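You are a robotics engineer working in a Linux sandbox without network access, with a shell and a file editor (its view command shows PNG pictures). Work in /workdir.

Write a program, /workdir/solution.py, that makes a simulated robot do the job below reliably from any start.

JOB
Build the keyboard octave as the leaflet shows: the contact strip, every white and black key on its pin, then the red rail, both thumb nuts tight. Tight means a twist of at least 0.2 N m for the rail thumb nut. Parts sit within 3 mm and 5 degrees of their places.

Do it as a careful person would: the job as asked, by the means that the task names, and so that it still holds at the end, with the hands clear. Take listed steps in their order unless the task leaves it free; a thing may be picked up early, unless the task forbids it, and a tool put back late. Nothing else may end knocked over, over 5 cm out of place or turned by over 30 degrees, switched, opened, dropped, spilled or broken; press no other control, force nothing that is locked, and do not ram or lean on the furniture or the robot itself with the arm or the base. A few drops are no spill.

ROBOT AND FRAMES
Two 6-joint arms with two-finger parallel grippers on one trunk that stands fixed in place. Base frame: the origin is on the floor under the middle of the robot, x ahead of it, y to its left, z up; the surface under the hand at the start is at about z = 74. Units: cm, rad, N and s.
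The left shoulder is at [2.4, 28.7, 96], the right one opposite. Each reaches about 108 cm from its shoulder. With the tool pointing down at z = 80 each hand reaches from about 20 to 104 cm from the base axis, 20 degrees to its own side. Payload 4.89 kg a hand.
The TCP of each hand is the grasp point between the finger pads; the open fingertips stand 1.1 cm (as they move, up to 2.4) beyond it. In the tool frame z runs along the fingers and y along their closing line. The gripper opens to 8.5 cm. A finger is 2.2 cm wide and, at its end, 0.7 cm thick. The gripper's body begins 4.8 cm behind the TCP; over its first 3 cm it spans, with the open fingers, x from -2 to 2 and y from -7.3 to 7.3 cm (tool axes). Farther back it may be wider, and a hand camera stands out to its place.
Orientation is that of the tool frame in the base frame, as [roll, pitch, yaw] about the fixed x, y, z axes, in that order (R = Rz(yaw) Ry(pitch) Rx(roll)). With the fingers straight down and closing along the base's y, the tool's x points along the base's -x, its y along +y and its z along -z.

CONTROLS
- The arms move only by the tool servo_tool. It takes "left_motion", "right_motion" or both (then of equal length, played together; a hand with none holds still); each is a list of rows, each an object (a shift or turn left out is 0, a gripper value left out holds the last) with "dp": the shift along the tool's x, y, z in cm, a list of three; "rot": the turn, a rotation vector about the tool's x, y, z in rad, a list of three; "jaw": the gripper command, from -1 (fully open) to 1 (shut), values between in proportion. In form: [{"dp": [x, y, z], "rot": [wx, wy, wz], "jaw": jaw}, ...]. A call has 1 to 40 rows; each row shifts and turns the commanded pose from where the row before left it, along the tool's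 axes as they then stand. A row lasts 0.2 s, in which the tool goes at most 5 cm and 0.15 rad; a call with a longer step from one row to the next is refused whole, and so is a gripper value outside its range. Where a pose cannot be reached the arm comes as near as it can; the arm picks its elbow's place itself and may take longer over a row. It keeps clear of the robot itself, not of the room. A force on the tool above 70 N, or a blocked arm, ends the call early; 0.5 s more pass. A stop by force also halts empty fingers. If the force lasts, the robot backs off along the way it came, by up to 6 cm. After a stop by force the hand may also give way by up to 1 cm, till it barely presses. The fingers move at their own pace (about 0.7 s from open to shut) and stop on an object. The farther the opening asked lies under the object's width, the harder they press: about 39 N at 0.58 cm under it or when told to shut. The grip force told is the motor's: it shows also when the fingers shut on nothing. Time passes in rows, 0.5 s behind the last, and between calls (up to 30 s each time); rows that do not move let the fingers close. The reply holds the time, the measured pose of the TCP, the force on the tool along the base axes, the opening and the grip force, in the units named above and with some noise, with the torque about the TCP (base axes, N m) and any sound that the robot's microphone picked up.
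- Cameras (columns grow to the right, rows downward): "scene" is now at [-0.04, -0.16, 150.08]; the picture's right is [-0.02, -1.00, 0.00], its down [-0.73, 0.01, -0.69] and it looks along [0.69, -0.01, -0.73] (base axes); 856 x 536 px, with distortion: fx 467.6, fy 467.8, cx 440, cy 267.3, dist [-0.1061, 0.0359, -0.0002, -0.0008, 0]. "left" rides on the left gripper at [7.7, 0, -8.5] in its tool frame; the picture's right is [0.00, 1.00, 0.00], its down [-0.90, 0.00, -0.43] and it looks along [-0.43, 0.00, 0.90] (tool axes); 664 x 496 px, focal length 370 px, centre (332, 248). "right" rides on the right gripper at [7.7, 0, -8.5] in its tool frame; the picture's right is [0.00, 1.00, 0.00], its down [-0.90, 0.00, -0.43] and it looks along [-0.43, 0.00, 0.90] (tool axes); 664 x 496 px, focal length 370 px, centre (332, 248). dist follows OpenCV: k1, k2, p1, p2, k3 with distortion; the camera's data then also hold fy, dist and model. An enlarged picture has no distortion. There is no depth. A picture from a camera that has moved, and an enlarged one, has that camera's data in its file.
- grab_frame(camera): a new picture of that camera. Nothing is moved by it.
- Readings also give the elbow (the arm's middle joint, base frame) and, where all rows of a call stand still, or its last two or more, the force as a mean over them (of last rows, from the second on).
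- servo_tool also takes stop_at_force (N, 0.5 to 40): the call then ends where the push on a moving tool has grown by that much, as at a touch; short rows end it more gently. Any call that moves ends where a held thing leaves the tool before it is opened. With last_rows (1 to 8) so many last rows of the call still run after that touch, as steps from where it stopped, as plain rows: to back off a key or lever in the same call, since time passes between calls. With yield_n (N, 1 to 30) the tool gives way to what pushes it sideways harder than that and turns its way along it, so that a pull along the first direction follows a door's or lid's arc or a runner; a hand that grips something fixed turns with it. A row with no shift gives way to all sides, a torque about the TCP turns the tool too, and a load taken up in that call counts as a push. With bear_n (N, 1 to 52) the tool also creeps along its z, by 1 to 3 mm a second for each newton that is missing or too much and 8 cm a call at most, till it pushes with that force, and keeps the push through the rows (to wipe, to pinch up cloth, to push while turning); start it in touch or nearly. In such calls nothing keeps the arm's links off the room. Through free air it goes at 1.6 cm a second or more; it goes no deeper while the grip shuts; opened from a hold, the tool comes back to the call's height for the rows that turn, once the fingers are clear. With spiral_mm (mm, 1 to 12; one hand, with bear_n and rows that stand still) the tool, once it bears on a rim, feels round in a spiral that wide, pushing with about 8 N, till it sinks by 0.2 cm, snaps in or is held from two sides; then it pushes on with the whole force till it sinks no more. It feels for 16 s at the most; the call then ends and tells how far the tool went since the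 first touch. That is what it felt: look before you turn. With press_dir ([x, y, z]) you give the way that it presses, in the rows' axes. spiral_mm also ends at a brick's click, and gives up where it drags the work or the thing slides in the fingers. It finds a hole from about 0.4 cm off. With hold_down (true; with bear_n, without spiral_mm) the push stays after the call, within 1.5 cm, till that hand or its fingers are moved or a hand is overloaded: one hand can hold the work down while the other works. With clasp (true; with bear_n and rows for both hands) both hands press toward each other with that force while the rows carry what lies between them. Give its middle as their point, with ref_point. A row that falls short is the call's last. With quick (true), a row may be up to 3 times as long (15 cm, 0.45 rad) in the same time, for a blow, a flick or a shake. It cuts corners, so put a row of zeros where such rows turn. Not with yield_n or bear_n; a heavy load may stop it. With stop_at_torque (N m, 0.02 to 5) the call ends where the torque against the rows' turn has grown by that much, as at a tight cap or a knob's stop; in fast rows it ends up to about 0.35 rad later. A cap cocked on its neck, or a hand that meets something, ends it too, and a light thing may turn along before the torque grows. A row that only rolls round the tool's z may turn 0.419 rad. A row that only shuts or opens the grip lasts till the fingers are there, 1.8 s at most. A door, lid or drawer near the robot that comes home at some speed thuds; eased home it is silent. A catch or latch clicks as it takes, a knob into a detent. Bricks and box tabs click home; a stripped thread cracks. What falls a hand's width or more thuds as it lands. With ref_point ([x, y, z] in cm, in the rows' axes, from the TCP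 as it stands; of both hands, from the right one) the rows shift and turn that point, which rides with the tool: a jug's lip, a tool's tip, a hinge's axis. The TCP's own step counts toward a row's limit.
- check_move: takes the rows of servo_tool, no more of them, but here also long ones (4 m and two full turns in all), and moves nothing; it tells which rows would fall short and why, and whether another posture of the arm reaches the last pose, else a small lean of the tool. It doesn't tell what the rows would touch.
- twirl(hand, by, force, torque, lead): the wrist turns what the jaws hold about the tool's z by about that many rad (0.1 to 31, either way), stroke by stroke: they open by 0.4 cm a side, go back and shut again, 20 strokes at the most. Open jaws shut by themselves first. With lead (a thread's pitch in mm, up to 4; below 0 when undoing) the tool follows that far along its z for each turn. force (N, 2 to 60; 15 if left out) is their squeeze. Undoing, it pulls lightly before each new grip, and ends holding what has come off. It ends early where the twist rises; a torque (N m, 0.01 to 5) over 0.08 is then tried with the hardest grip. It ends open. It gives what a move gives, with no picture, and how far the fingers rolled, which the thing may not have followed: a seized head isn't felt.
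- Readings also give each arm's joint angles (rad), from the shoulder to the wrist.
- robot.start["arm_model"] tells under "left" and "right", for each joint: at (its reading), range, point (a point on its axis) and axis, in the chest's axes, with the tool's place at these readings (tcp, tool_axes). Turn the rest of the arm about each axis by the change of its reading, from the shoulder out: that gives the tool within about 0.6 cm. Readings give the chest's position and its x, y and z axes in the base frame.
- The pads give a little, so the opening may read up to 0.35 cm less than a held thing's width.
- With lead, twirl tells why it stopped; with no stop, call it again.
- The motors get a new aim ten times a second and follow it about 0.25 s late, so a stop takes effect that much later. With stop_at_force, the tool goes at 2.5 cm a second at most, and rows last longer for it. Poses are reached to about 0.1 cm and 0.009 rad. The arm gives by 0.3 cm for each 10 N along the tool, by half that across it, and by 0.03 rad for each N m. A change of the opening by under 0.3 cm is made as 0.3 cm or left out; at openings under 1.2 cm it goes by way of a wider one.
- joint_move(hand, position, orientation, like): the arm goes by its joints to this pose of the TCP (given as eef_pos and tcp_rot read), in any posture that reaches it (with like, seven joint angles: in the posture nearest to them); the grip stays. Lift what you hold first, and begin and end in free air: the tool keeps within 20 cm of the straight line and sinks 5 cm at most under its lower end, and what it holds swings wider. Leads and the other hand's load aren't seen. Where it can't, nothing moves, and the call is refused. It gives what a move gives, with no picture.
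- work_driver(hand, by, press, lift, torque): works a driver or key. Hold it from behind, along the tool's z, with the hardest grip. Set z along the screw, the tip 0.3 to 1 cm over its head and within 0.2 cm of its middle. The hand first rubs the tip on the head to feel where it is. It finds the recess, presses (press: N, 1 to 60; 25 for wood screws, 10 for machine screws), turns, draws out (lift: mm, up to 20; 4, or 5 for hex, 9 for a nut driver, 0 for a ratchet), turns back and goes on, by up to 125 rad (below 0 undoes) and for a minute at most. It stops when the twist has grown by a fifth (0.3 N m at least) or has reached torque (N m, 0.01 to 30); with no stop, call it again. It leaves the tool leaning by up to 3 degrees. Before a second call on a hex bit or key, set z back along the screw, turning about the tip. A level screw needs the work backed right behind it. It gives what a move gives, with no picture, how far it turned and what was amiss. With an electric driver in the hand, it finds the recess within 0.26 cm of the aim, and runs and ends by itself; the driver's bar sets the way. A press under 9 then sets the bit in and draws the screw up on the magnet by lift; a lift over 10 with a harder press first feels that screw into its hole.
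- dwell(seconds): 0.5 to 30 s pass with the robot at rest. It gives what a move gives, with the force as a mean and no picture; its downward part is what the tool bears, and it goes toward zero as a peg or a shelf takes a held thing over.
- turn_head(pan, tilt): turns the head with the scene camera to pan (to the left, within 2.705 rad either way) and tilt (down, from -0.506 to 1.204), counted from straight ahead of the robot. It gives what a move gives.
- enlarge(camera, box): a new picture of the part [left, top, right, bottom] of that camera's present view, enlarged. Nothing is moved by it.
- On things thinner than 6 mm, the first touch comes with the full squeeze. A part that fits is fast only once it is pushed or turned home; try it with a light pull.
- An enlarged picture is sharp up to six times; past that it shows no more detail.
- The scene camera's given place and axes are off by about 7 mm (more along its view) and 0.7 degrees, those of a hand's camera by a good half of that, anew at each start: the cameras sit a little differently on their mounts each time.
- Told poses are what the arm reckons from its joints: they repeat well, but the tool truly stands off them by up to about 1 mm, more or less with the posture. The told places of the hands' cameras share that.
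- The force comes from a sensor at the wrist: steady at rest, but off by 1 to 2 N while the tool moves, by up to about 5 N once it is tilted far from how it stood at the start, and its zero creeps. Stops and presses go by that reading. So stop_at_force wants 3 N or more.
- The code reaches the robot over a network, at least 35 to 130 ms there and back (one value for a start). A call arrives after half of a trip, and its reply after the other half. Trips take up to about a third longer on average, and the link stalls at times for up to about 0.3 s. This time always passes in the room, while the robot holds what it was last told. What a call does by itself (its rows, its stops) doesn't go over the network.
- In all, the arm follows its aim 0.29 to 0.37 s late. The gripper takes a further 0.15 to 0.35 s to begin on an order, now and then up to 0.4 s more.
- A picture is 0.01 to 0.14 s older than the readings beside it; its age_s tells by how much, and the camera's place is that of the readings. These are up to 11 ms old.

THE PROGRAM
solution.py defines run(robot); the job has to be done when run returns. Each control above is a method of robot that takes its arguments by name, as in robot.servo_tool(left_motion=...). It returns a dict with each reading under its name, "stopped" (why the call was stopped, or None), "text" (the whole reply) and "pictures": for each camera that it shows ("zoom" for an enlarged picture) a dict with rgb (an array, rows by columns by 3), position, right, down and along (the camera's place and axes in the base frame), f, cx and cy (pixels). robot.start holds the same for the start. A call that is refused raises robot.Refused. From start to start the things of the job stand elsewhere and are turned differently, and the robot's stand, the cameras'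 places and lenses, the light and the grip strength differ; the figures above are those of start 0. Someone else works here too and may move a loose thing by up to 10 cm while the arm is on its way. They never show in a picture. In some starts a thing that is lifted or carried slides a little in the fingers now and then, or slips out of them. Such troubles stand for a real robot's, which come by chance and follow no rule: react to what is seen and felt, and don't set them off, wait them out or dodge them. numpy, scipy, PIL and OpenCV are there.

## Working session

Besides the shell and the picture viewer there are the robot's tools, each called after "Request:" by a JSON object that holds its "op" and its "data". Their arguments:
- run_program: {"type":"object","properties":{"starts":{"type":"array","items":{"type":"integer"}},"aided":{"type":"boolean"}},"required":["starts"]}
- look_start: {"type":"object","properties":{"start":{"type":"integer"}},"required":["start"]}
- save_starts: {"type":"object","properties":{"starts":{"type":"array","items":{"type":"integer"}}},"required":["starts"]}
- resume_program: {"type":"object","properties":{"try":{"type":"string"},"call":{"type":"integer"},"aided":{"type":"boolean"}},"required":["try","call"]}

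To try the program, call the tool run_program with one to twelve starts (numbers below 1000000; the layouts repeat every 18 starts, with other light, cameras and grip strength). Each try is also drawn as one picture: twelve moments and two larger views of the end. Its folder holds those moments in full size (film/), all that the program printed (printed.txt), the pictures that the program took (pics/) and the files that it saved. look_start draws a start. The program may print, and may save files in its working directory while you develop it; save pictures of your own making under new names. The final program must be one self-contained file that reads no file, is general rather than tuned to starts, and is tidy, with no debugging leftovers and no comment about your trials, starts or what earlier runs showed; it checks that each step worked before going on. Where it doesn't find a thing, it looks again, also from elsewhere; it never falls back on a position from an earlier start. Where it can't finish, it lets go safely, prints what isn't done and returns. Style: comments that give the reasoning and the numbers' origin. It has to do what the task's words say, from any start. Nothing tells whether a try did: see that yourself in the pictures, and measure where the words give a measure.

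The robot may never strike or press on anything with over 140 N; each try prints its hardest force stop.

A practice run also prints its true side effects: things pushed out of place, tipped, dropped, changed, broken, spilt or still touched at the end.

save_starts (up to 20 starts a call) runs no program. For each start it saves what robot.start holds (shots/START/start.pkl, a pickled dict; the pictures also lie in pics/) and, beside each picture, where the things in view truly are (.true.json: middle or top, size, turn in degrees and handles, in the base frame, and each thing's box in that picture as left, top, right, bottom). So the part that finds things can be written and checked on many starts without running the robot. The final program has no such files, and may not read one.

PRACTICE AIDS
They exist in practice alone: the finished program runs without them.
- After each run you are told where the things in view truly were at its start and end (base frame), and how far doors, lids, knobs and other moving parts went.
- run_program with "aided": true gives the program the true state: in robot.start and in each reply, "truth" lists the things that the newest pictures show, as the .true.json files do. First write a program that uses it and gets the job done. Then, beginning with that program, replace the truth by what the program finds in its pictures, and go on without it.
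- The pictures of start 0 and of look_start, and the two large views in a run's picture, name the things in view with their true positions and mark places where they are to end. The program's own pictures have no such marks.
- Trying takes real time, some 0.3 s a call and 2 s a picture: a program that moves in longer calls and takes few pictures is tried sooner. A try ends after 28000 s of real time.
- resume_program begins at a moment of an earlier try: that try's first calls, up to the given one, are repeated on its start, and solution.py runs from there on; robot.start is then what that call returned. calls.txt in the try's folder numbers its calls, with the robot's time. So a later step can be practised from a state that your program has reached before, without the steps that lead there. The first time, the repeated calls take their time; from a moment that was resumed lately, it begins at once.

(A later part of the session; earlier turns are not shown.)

View /workdir/pics/scenes0.png

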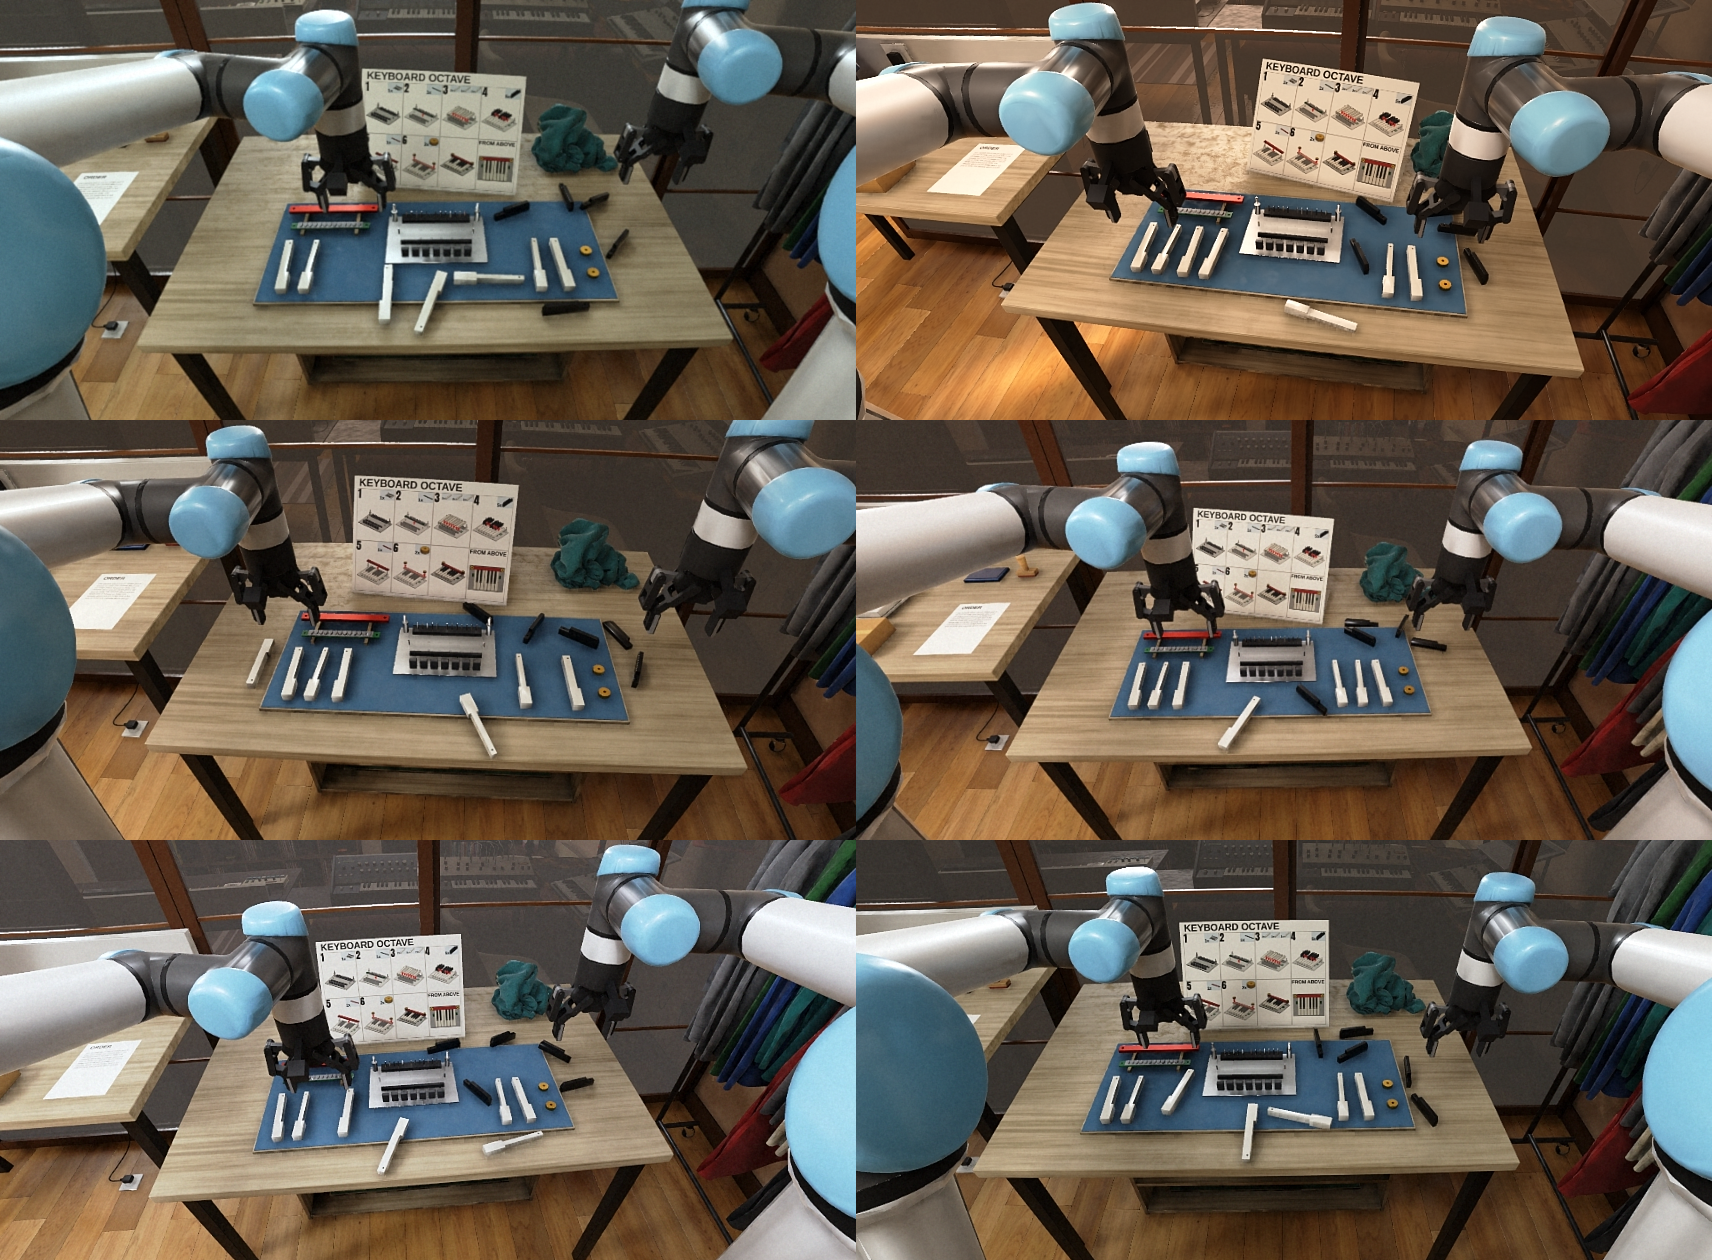

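```bash
cd /workdir; cat > solution.py <<'E'
import numpy as np
def run(robot):
    r=robot.enlarge(camera='scene', box=[345,50,525,190])
    print(r['text'])
    print({k:(v if k!='rgb' else v.shape) for k,v in r['pictures']['zoom'].items()})
    robot.enlarge(camera='scene', box=[350,60,440,125])
    robot.enlarge(camera='scene', box=[430,65,520,130])
    robot.enlarge(camera='scene', box=[350,115,440,180])
    robot.enlarge(camera='scene', box=[425,120,515,185])
    robot.enlarge(camera='scene', box=[385,185,505,265])
    robot.enlarge(camera='scene', box=[290,175,400,240])
    r=robot.enlarge(camera='scene', box=[70,145,170,220])
    print(r.keys())
    print(robot.start['truth'])
E
```

```text
(no output)
```

Request:
{"op": "run_program", "data": {"starts": [2], "aided": true}}

```text
start 2: the program ran to its end; ended at 1 s after 8 calls; force stops 0; side effects: none; picture: runs/003_start2/film.png
truly, at the start (base frame, cm): contact strip middle [85.0, 29.5, 76.6], turned -90.0 degrees; red hinge rail middle [91.0, 29.5, 76.5], turned -90.0 degrees; right notched white key middle [72.0, 37.5, 76.0], turned -87.0 degrees; twice notched white key middle [59.2, -3.5, 75.7], turned 113.0 degrees; left notched white key middle [75.9, 46.8, 74.9], turned 91.0 degrees; right notched white key middle [72.0, -24.0, 76.0], turned -88.0 degrees; twice notched white key middle [72.0, 32.0, 76.0], turned -92.0 degrees; twice notched white key middle [72.0, -13.0, 76.0], turned -87.0 degrees; left notched white key middle [72.0, 26.5, 76.0], turned -88.0 degrees; loose black key middle [89.4, -17.1, 76.5], turned 61.0 degrees; loose black key middle [94.6, -3.4, 76.5], turned -47.0 degrees; loose black key middle [86.9, -27.6, 76.5], turned -32.0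 degrees; loose black key middle [90.3, -38.6, 74.6], turned -24.0 degrees; loose black key middle [77.4, -40.0, 75.4], turned 70.0 degrees; rail thumb nut middle [69.0, -30.5, 75.7], turned -90.0 degrees; rail thumb nut middle [76.0, -30.5, 75.7], turned -90.0 degrees
truly, at the end (base frame, cm): contact strip middle [85.0, 29.5, 76.6], turned -90.0 degrees; red hinge rail middle [91.0, 29.5, 76.5], turned -90.0 degrees; right notched white key middle [72.0, 37.5, 76.0], turned -87.0 degrees; twice notched white key middle [59.2, -3.5, 75.7], turned 113.0 degrees; left notched white key middle [75.9, 46.8, 74.9], turned 91.0 degrees; right notched white key middle [72.0, -24.0, 76.0], turned -88.0 degrees; twice notched white key middle [72.0, 32.0, 76.0], turned -92.0 degrees; twice notched white key middle [72.0, -13.0, 76.0], turned -87.0 degrees; left notched white key middle [72.0, 26.5, 76.0], turned -88.0 degrees; loose black key middle [89.4, -17.1, 76.5], turned 61.0 degrees; loose black key middle [94.6, -3.4, 76.5], turned -47.0 degrees; loose black key middle [86.9, -27.6, 76.5], turned -32.0 degrees; loose black key middle [90.3, -38.6, 74.6], turned -24.0 degrees; loose black key middle [77.4, -40.0, 75.4], turned 70.0 degrees; rail thumb nut middle [69.0, -30.5, 75.7], turned -90.0 degrees; rail thumb nut middle [76.0, -30.5, 75.7], turned -90.0 degrees
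28, -0.6795]), 'along': array([ 0.6788,  0.0304, -0.7337]), 'f': 1738.3, 'cx': 446.5, 'cy': 822.4, 'age_s': 0.117, 'rgb': (537, 856, 3)}
dict_keys(['stopped', 'text', '6.62 times; it has an f, cx and cy of its own', 'truth', 'pictures'])
[{'name': 'contact strip', 'centre': [85.0, 29.5, 76.6], 'size': [19.0, 2.0, 0.9], 'yaw': -90.0, 'tilt': 0, 'foot_top_z': [76.1, 77.0]}, {'name': 'red hinge rail', 'centre': [91.0, 29.5, 76.5], 'size': [22.0, 2.2, 0.9], 'yaw': -90.0, 'tilt': 0, 'foot_top_z': [76.1, 77.0]}, {'name': 'right notched white key', 'centre': [72.0, 37.5, 76.0], 'size': [2.2, 15.0, 1.8], 'yaw': -87.0, 'tilt': 0, 'foot_top_z': [75.1, 76.9]}, {'name': 'twice notched white key', 'centre': [59.2, -3.5, 75.7], 'size': [2.2, 15.0, 1.8], 'yaw': 113.0, 'tilt': 6, 'foot_top_z': [74.0, 77.4]}, {'name': 'left notched white key', 'centre': [75.9, 46.8, 74.9], 'size': [2.2, 15.0, 1.8], 'yaw': 91.0, 'tilt': 0, 'foot_top_z': [74.0, 75.8]}, {'name': 'right notched white key', 'centre': [72.0, -24.0, 76.0], 'size': [2.2, 15.0, 1.8], 'yaw': -88.0, 'tilt': 0, 'foot_top_z': [75.1, 76.9]}, {'name': 'twice notched white key', 'centre': [72.0, 32.0, 76.0], 'size': [2.2, 15.0, 1.8], 'yaw': -92.0, 'tilt': 0, 'foot_top_z': [75.1, 76.9]}, {'name': 'twice notched white key', 'centre': [72.0, -13.0, 76.0], 'size': [2.2, 15.0, 1.8], 'yaw': -87.0, 'tilt': 0, 'foot_top_z': [75.1, 76.9]}, {'name': 'left notched white key', 'centre': [72.0, 26.5, 76.0], 'size': [2.2, 15.0, 1.8], 'yaw': -88.0, 'tilt': 0, 'foot_top_z': [75.1, 76.9]}, {'name': 'loose black key', 'centre': [89.4, -17.1, 76.5], 'size': [1.1, 10.1, 2.9], 'yaw': 61.0, 'tilt': 0, 'foot_top_z': [75.1, 78.0]}, {'name': 'loose black key', 'centre': [94.6, -3.4, 76.5], 'size': [1.1, 10.1, 2.9], 'yaw': -47.0, 'tilt': 0, 'foot_top_z': [75.1,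 78.0]}, {'name': 'loose black key', 'centre': [86.9, -27.6, 76.5], 'size': [1.1, 10.1, 2.9], 'yaw': -32.0, 'tilt': 0, 'foot_top_z': [75.1, 78.0]}, {'name': 'loose black key', 'centre': [90.3, -38.6, 74.6], 'size': [1.1, 10.1, 2.9], 'yaw': -24.0, 'tilt': 90, 'foot_top_z': [74.0, 75.1]}, {'name': 'loose black key', 'centre': [77.4, -40.0, 75.4], 'size': [1.1, 10.1, 2.9], 'yaw': 70.0, 'tilt': 0, 'foot_top_z': [74.0, 76.9]}, {'name': 'rail thumb nut', 'centre': [69.0, -30.5, 75.7], 'size': [2.6, 2.6, 1.3], 'yaw': -90.0, 'tilt': 0, 'foot_top_z': [75.1, 76.4]}, {'name': 'rail thumb nut', 'centre': [76.0, -30.5, 75.7], 'size': [2.6, 2.6, 1.3], 'yaw': -90.0, 'tilt': 0, 'foot_top_z': [75.1, 76.4]}]
```

```bash
cd /workdir; ls -R runs/003_start2 | head -40; cat runs/003_start2/printed.txt | head -20 | cut -c1-600; cat runs/003_start2/calls.txt
```

```text
runs/003_start2:
calls.txt
film
film.png
pics
printed.txt
solution.py

runs/003_start2/film:
00_0s.png
01_0s.png
02_0s.png
03_0s.png
04_0s.png
05_0s.png
06_1s.png
07_1s.png
08_1s.png
09_1s.png
10_1s.png
11_1s.png

runs/003_start2/pics:
000_left.json
000_left.png
000_right.json
000_right.png
000_scene.json
000_scene.png
001_zoom.json
001_zoom.png
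002_zoom.json
002_zoom.png
003_zoom.json
003_zoom.png
004_zoom.json
004_zoom.png
005_zoom.json
005_zoom.png
006_zoom.json
3.69 times; it has an f, cx and cy of its own
{'position': array([-1.1000e-01,  3.8000e-01,  1.4999e+02]), 'right': array([ 0.0447, -0.999 ,  0.    ]), 'down': array([-0.7329, -0.0328, -0.6795]), 'along': array([ 0.6788,  0.0304, -0.7337]), 'f': 1738.3, 'cx': 446.5, 'cy': 822.4, 'age_s': 0.117, 'rgb': (537, 856, 3)}
dict_keys(['stopped', 'text', '6.62 times; it has an f, cx and cy of its own', 'truth', 'pictures'])
[{'name': 'contact strip', 'centre': [85.0, 29.5, 76.6], 'size': [19.0, 2.0, 0.9], 'yaw': -90.0, 'tilt': 0, 'foot_top_z': [76.1, 77.0]}, {'name': 'red hinge rail', 'centre': [91.0, 29.5, 76.5], 'size': [22.0, 2.2, 0.9], 'yaw': -90.0, 'tilt': 0, 'foot_top_z': [76.1, 77.0]}, {'name': 'right notched white key', 'centre': [72.0, 37.5, 76.0], 'size': [2.2, 15.0, 1.8], 'yaw': -87.0, 'tilt': 0, 'foot_top_z': [75.1, 76.9]}, {'name': 'twice notched white key', 'centre': [59.2, -3.5, 75.7], 'size': [2.2, 15.0, 1.8], 'yaw': 113.0, 'tilt': 6, 'foot_top_z': [74.0, 77.4]}, {'name': 'left notched white key',
1 0.1 s enlarge
2 0.2 s enlarge
3 0.3 s enlarge
4 0.4 s enlarge
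5 0.5 s enlarge
6 0.5 s enlarge
7 0.6 s enlarge
8 0.7 s enlarge
```

View /workdir/runs/003_start2/film.png

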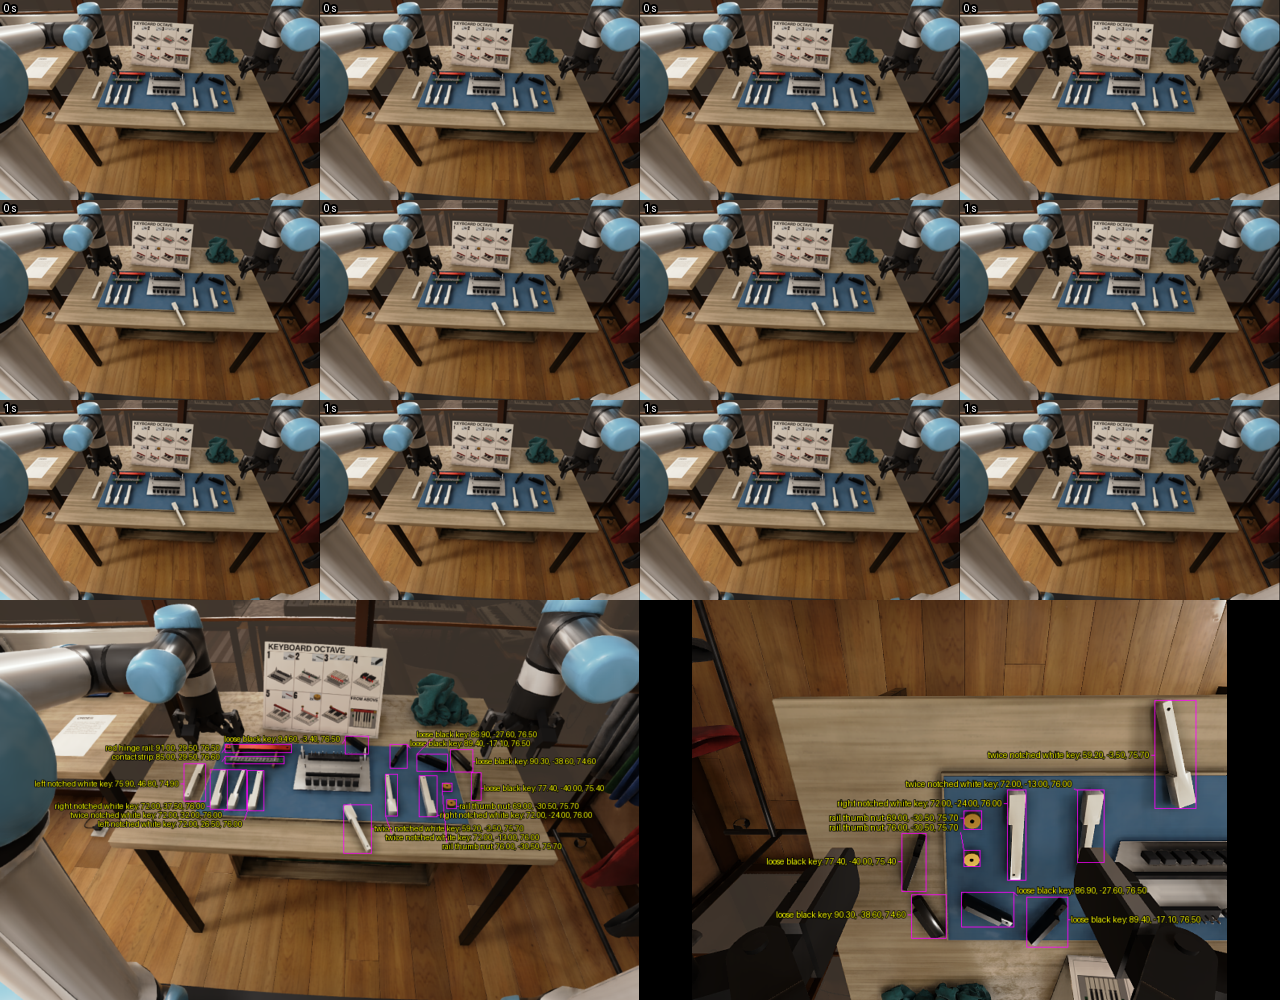

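```bash
cd /workdir; python3 -c "
from PIL import Image
import numpy as np
p='runs/003_start2/pics/'
ims=[np.array(Image.open(p+f'00{i}_zoom.png').convert('RGB')) for i in (2,3,4,5)]
print([i.shape for i in ims])
Image.fromarray(np.vstack([np.hstack(ims[:2]),np.hstack(ims[2:])])).save('pics/leaf.png')
"
```

```text
[(537, 856, 3), (537, 856, 3), (537, 856, 3), (537, 856, 3)]
```

View /workdir/pics/leaf.png

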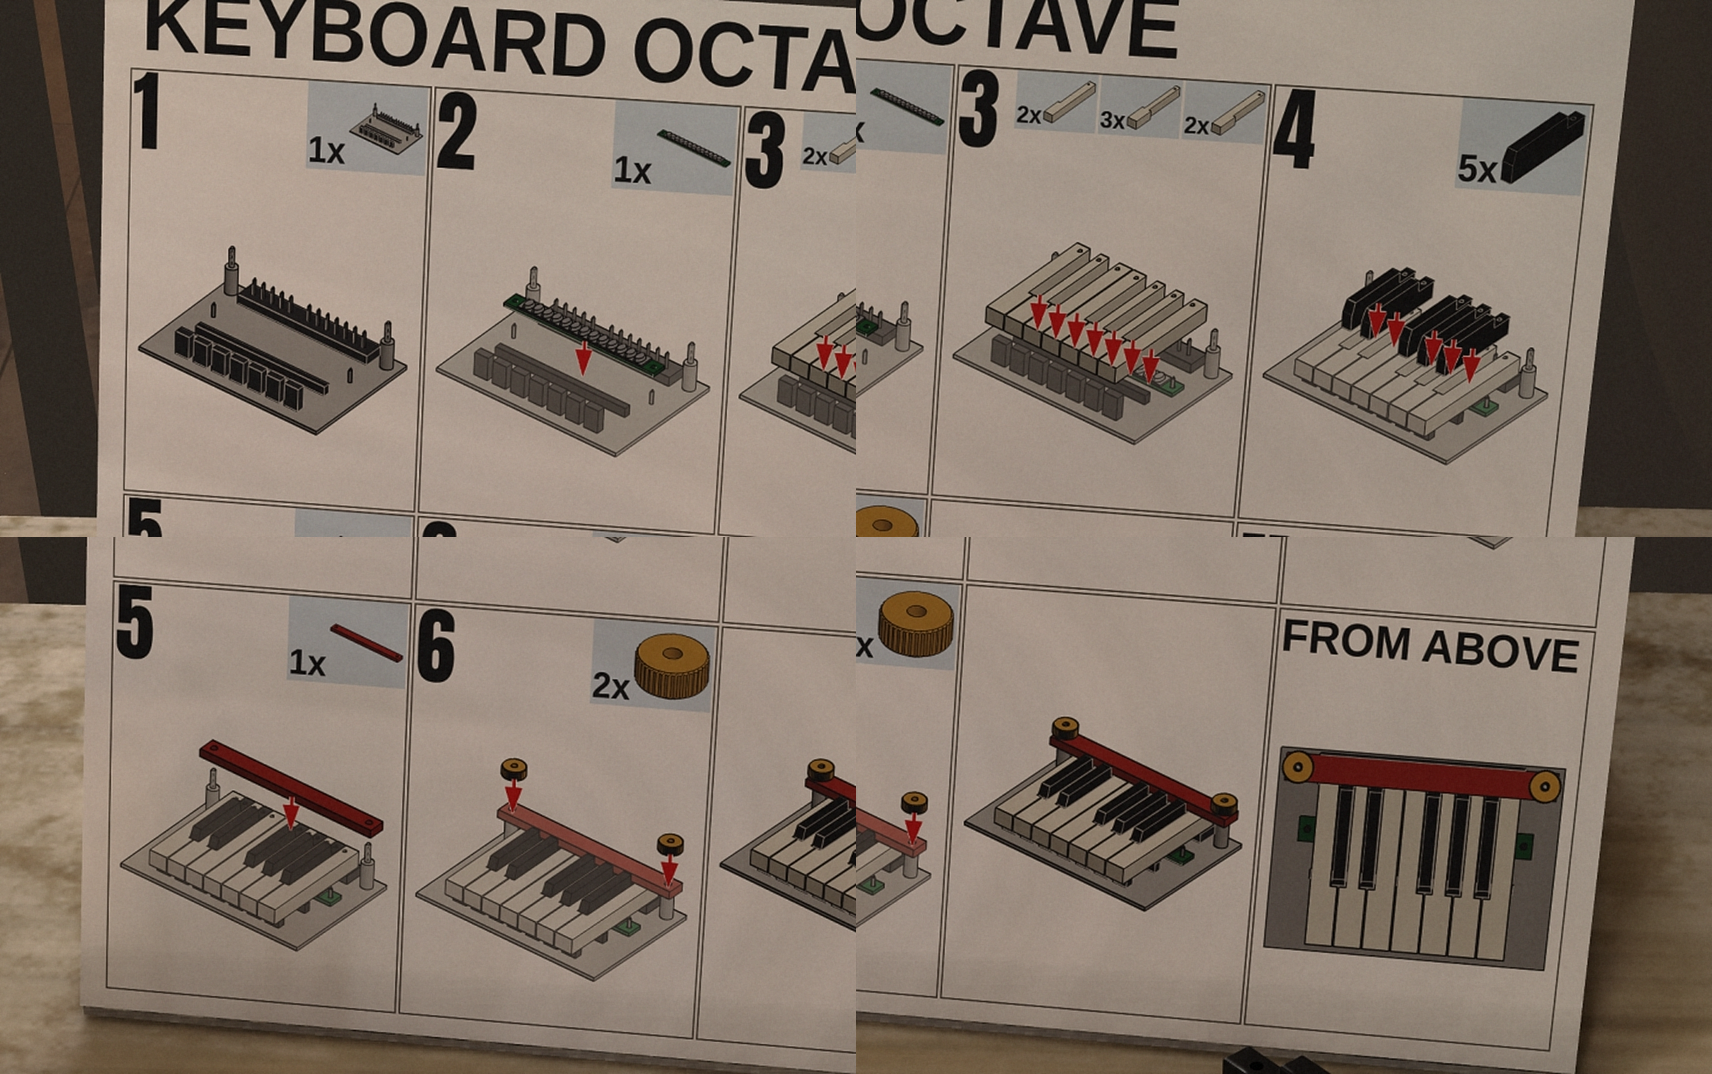

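View /workdir/runs/003_start2/pics/006_zoom.png

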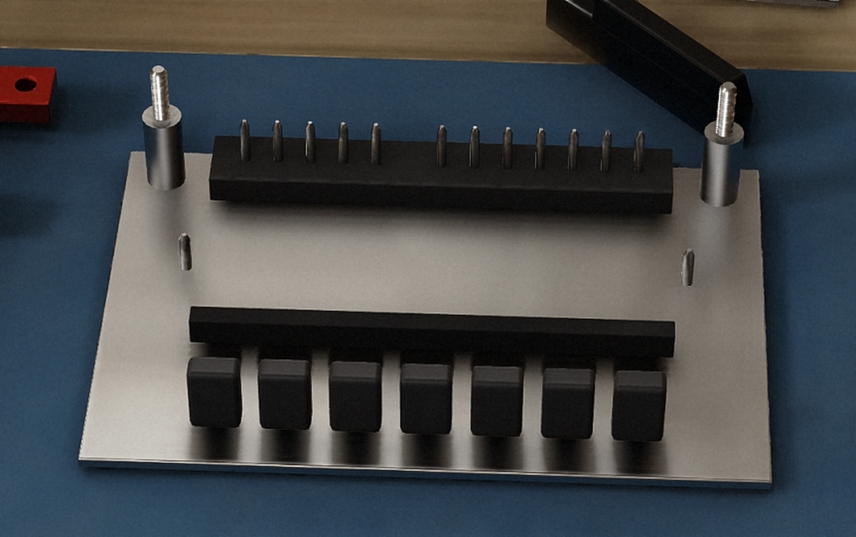

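View /workdir/runs/003_start2/pics/008_zoom.png

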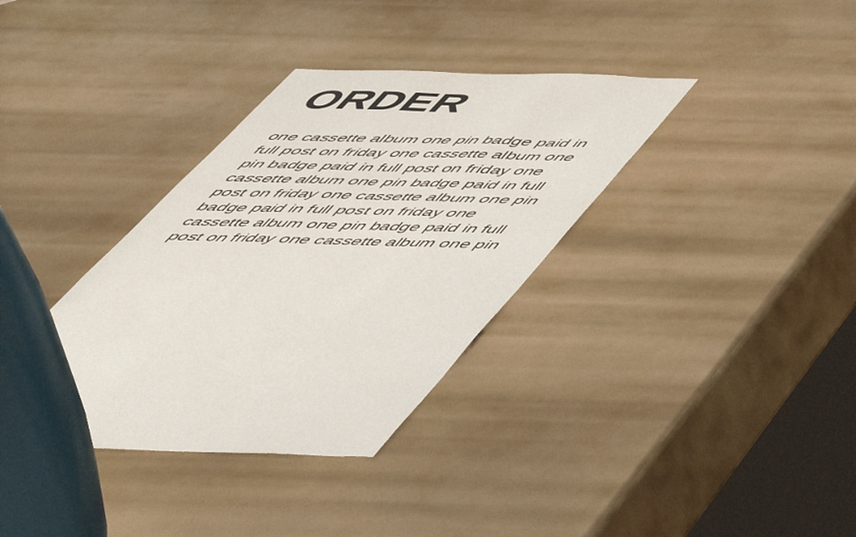

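```bash
mkdir -p /workdir/dev; cd /workdir; cat > dev/base0.py <<'E'
import numpy as np, pickle
from scipy.spatial.transform import Rotation as Rot
DOWN=np.diag([-1.,1.,-1.])
def Rz(a): return Rot.from_euler('z',a).as_matrix()
def Ry(a): return Rot.from_euler('y',a).as_matrix()
def Rx(a): return Rot.from_euler('x',a).as_matrix()
CAM_P=np.array([7.7,0,-8.5])
class Bot:
    def __init__(s,robot):
        s.r=robot; s.last=dict(robot.start); s.log=[]
    def upd(s,r):
        s.last.update({k:v for k,v in r.items() if k!='pictures'}); return r
    def pose(s,h):
        return np.array(s.last[h+'_eef_pos'],float), Rot.from_euler('xyz',s.last[h+'_tcp_rot']).as_matrix()
    def rows(s,h,way,step=4.0,turn=0.12,jaw=None):
        p,R=s.pose(h); rows=[]
        for q,Q in way:
            q=np.array(q,float)
            if Q is None: Q=R
            w=Rot.from_matrix(R.T@Q).as_rotvec()
            n=max(1,int(np.ceil(max(np.linalg.norm(q-p)/step,np.linalg.norm(w)/turn))))
            d=(q-p)/n; dR=Rot.from_rotvec(w/n).as_matrix()
            for i in range(n):
                row={'dp':(R.T@d).tolist(),'rot':(w/n).tolist()}
                if jaw is not None: row['jaw']=jaw
                rows.append(row); R=R@dR
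            p=q
        return rows
    def go(s,h,*way,step=4.0,turn=0.12,jaw=None,**kw):
        rows=s.rows(h,way,step,turn,jaw)
        for i in range(0,len(rows),40):
            r=s.upd(s.r.servo_tool(**{h+'_motion':rows[i:i+40]},**kw))
            if r['stopped']: print('stopped',r['stopped']); break
        return r
    def jaw(s,h,w):
        return s.upd(s.r.servo_tool(**{h+'_motion':[{'jaw':float(np.clip(1-2*w/8.5,-1,1))}]}))
    def snap(s,h,tag,box=None):
        r=s.r.grab_frame(camera=h) if box is None else s.r.enlarge(camera=h,box=box)
        p=r['pictures'][h if box is None else 'zoom']
        s.log.append(dict(tag=tag,hand=h,box=box,pic=p,pose=s.pose(h) if h!='scene' else None,truth=r.get('truth')))
        return p
    def save(s):
        pickle.dump(s.log,open('log.pkl','wb'))
def look_pose(target,dist,yaw=0.,tilt=0.):
    """tool pose whose camera looks at target from dist; tilt 0 = straight down, >0 looks forward"""
    R=Rz(yaw)@Ry(np.radians(25.5)-tilt)@DOWN
    along=R@np.array([-0.4305,0,0.9026])
    c=np.array(target,float)-dist*along
    return c-R@CAM_P,R
E
cat > dev/ex1.py <<'E'
def run(robot):
    b=Bot(robot)
    print(b.pose('left'))
    F=np.array([84,4.5,77.])
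    i=0
    for dist,yaw,tilt in [(26,0,0),(24,0,.6),(24,-.8,.6),(24,-1.57,.6),(24,0.6,.6),(24,-1.57,0)]:
        p,R=look_pose(F,dist,yaw,tilt)
        c=robot.check_move(left_motion=b.rows('left',[(p,R)]))
        print(c['text'])
        r=b.go('left',(p,R))
        if i==0: print(r['text'],r.keys(),r['pictures'].keys())
        q,Q=b.pose('left'); print(p,q-p,Rot.from_matrix(Q.T@R).as_rotvec())
        b.snap('left',f'f{i}')
        b.snap('left',f'f{i}',[132,100,532,400])
        i+=1
    b.save()
E
cat dev/base0.py dev/ex1.py > solution.py
```

```text
(no output)
```

Request:
{"op": "run_program", "data": {"starts": [2], "aided": true}}

```text
start 2: the program ran to its end; ended at 17 s after 24 calls; force stops 0; side effects: none; picture: runs/004_start2/film.png
truly, at the start (base frame, cm): contact strip middle [85.0, 29.5, 76.6], turned -90.0 degrees; red hinge rail middle [91.0, 29.5, 76.5], turned -90.0 degrees; right notched white key middle [72.0, 37.5, 76.0], turned -87.0 degrees; twice notched white key middle [59.2, -3.5, 75.7], turned 113.0 degrees; left notched white key middle [75.9, 46.8, 74.9], turned 91.0 degrees; right notched white key middle [72.0, -24.0, 76.0], turned -88.0 degrees; twice notched white key middle [72.0, 32.0, 76.0], turned -92.0 degrees; twice notched white key middle [72.0, -13.0, 76.0], turned -87.0 degrees; left notched white key middle [72.0, 26.5, 76.0], turned -88.0 degrees; loose black key middle [89.4, -17.1, 76.5], turned 61.0 degrees; loose black key middle [94.6, -3.4, 76.5], turned -47.0 degrees; loose black key middle [86.9, -27.6, 76.5], turned -32.0 degrees; loose black key middle [90.3, -38.6, 74.6], turned -24.0 degrees; loose black key middle [77.4, -40.0, 75.4], turned 70.0 degrees; rail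 thumb nut middle [69.0, -30.5, 75.7], turned -90.0 degrees; rail thumb nut middle [76.0, -30.5, 75.7], turned -90.0 degrees
truly, at the end (base frame, cm): contact strip middle [85.0, 29.5, 76.6], turned -90.0 degrees; red hinge rail middle [91.0, 29.5, 76.5], turned -90.0 degrees; twice notched white key middle [59.2, -3.5, 75.7], turned 113.0 degrees; left notched white key middle [75.9, 46.8, 74.9], turned 91.0 degrees; right notched white key middle [72.0, -24.0, 76.0], turned -88.0 degrees; twice notched white key middle [72.0, -13.0, 76.0], turned -87.0 degrees; loose black key middle [89.4, -17.1, 76.5], turned 61.0 degrees; loose black key middle [94.6, -3.4, 76.5], turned -47.0 degrees; loose black key middle [86.9, -27.6, 76.5], turned -32.0 degrees; loose black key middle [90.3, -38.6, 74.6], turned -24.0 degrees; loose black key middle [77.4, -40.0, 75.4], turned 70.0 degrees; rail thumb nut middle [69.0, -30.5, 75.7], turned -90.0 degrees; rail thumb nut middle [76.0, -30.5, 75.7], turned -90.0 degrees; keyboard chassis middle [81.0, 4.0, 77.9], turned -90.0 degrees; keyboard parts board middle [79.0, 4.0, 75.0], turned -90.0 degrees; keyboard octave leaflet middle [112.4, 8.9, 87.3], turned -96.0 degrees
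_eef_pos: [80.87, 10.57, 93.98]
left_tcp_rot: [-3.14, -0.333, -3.141]
left_force: [0.3, 0.2, 0.2]
left_ft_torque: [0.01, 0.01, 0.02]
left_grip_width: 8.53
left_finger_force: 0.0
left_joint angles: [0.211, 1.243, 0.0, 0.059, 0.976, 1.501, 0.199]
left_elbow: [45.22, 32.9, 109.69]
left hand out of reach, approached as far as the arm can: row 8 (row 8: joint 3 at its end (1 is at the shoulder); short by 1.6 cm and 0.017 rad)
right_eef_pos: [54.58, -31.87, 106.31]
right_tcp_rot: [3.14, -0.002, 3.14]
right_force: [0.1, -0.9, -0.9]
right_ft_torque: [0.14, -0.01, 0.0]
right_grip_width: 8.53
right_finger_force: 0.0
right_joint angles: [-0.068, -0.016, 0.0, 1.791, 1.775, 1.569, -0.068]
right_elbow: [5.4, -41.28, 138.5]
left joints allow a turn about the tool's z of: [3.142, -2.793]
chest position: [0.04, 0.01, 95.99]
chest axes: [[1.0, 0.0, -0.0004], [0.0, 1.0, -0.0001], [0.0004, 0.0001, 1.0]]
head pan, tilt: [0.045, 0.824] dict_keys(['stopped', 'text', 'clock', 'left_eef_pos', 'left_tcp_rot', 'left_force', 'left_ft_torque', 'left_grip_width', 'left_finger_force', 'left_joint angles', 'left_elbow', 'left hand out of reach, approached as far as the arm can', 'right_eef_pos', 'right_tcp_rot', 'right_force', 'right_ft_torque', 'right_grip_width', 'right_finger_force', 'right_joint angles', 'right_elbow', "left joints allow a turn about the tool's z of", 'chest position', 'chest axes', 'head pan, tilt', 'truth', 'pictures']) dict_keys([])
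[87.29098749  4.5        92.01331076] [-6.42098749  6.07        1.96668924] [-0.00181589  0.11205937  0.00045942]
every row is in reach
[79.36828383  4.5        89.59854766] [-0.07828383  0.1         0.04145234] [ 0.00134919 -0.00293979 -0.00157628]
every row is in reach
[80.77305227  7.82258981 89.59854766] [-0.01305227 -0.04258981 -0.03854766] [-1.22107658e-03  6.08532755e-05  2.37844940e-03]
every row is in reach
[83.99631164  9.13171471 89.59854766] [-0.00631164  0.00828529  0.05145234] [ 0.0028815   0.00106711 -0.00453535]
every row is in reach
[80.17727968  1.88473632 89.59854766] [-0.02727968  0.00526368 -0.01854766] [-0.00016388 -0.00294072  0.00157453]
left hand would fall short: row 12, 13, 14, 15, 17, 19 (row 12: joint 3 at its end (1 is at the shoulder); short by 0.4 cm and 0.122 rad; no clear posture reaches the last pose from here; it does with the tool turned by [0.0, -0.471, -0.227] rad about the base axes)
[84.00262068  1.20904625 90.01329375] [-1.76262068  0.39095375 -0.21329375] [-0.12546803  0.14568251  0.91509656]
```

```bash
cd /workdir; ls runs/004_start2; cat > dev/mont.py <<'E'
import sys,pickle,numpy as np,cv2
from PIL import Image
def mont(ims,cols,out,scale=1):
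    h=max(i.shape[0] for i in ims); w=max(i.shape[1] for i in ims)
    rows=(len(ims)+cols-1)//cols
    M=np.zeros((h*rows,w*cols,3),np.uint8)
    for k,i in enumerate(ims):
        if i.ndim==2: i=np.dstack([i]*3)
        M[k//cols*h:k//cols*h+i.shape[0],k%cols*w:k%cols*w+i.shape[1]]=i
    if scale!=1: M=cv2.resize(M,None,fx=scale,fy=scale,interpolation=cv2.INTER_AREA)
    Image.fromarray(M).save(out)
if __name__=='__main__':
    L=pickle.load(open(sys.argv[1]+'/log.pkl','rb'))
    idx=eval(sys.argv[2]); cols=int(sys.argv[3]); sc=float(sys.argv[4]) if len(sys.argv)>4 else 1
    ims=[]
    for i in idx:
        im=L[i]['pic']['rgb'].copy(); cv2.putText(im,f"{i} {L[i]['tag']}",(5,18),0,0.6,(255,255,0),2); ims.append(im)
    mont(ims,cols,'/workdir/pics/m.png',sc)
E
python3 dev/mont.py runs/004_start2 "[0,2,3,5,7,9]" 3; head -5 runs/004_start2/printed.txt | cut -c1-400
```

```text
calls.txt
film
film.png
log.pkl
pics
printed.txt
solution.py
(array([ 60.77,  29.96, 100.64]), array([[-0.99999673, -0.00158947,  0.00200253],
       [-0.00159265,  0.99999747, -0.00158947],
       [-0.002     , -0.00159265, -0.99999673]]))
left hand would fall short: row 8, 9, 10 (row 8: joint 3 at its end (1 is at the shoulder); short by 1.6 cm and 0.017 rad; no clear posture reaches the last pose from here)
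clock: 2.5
```

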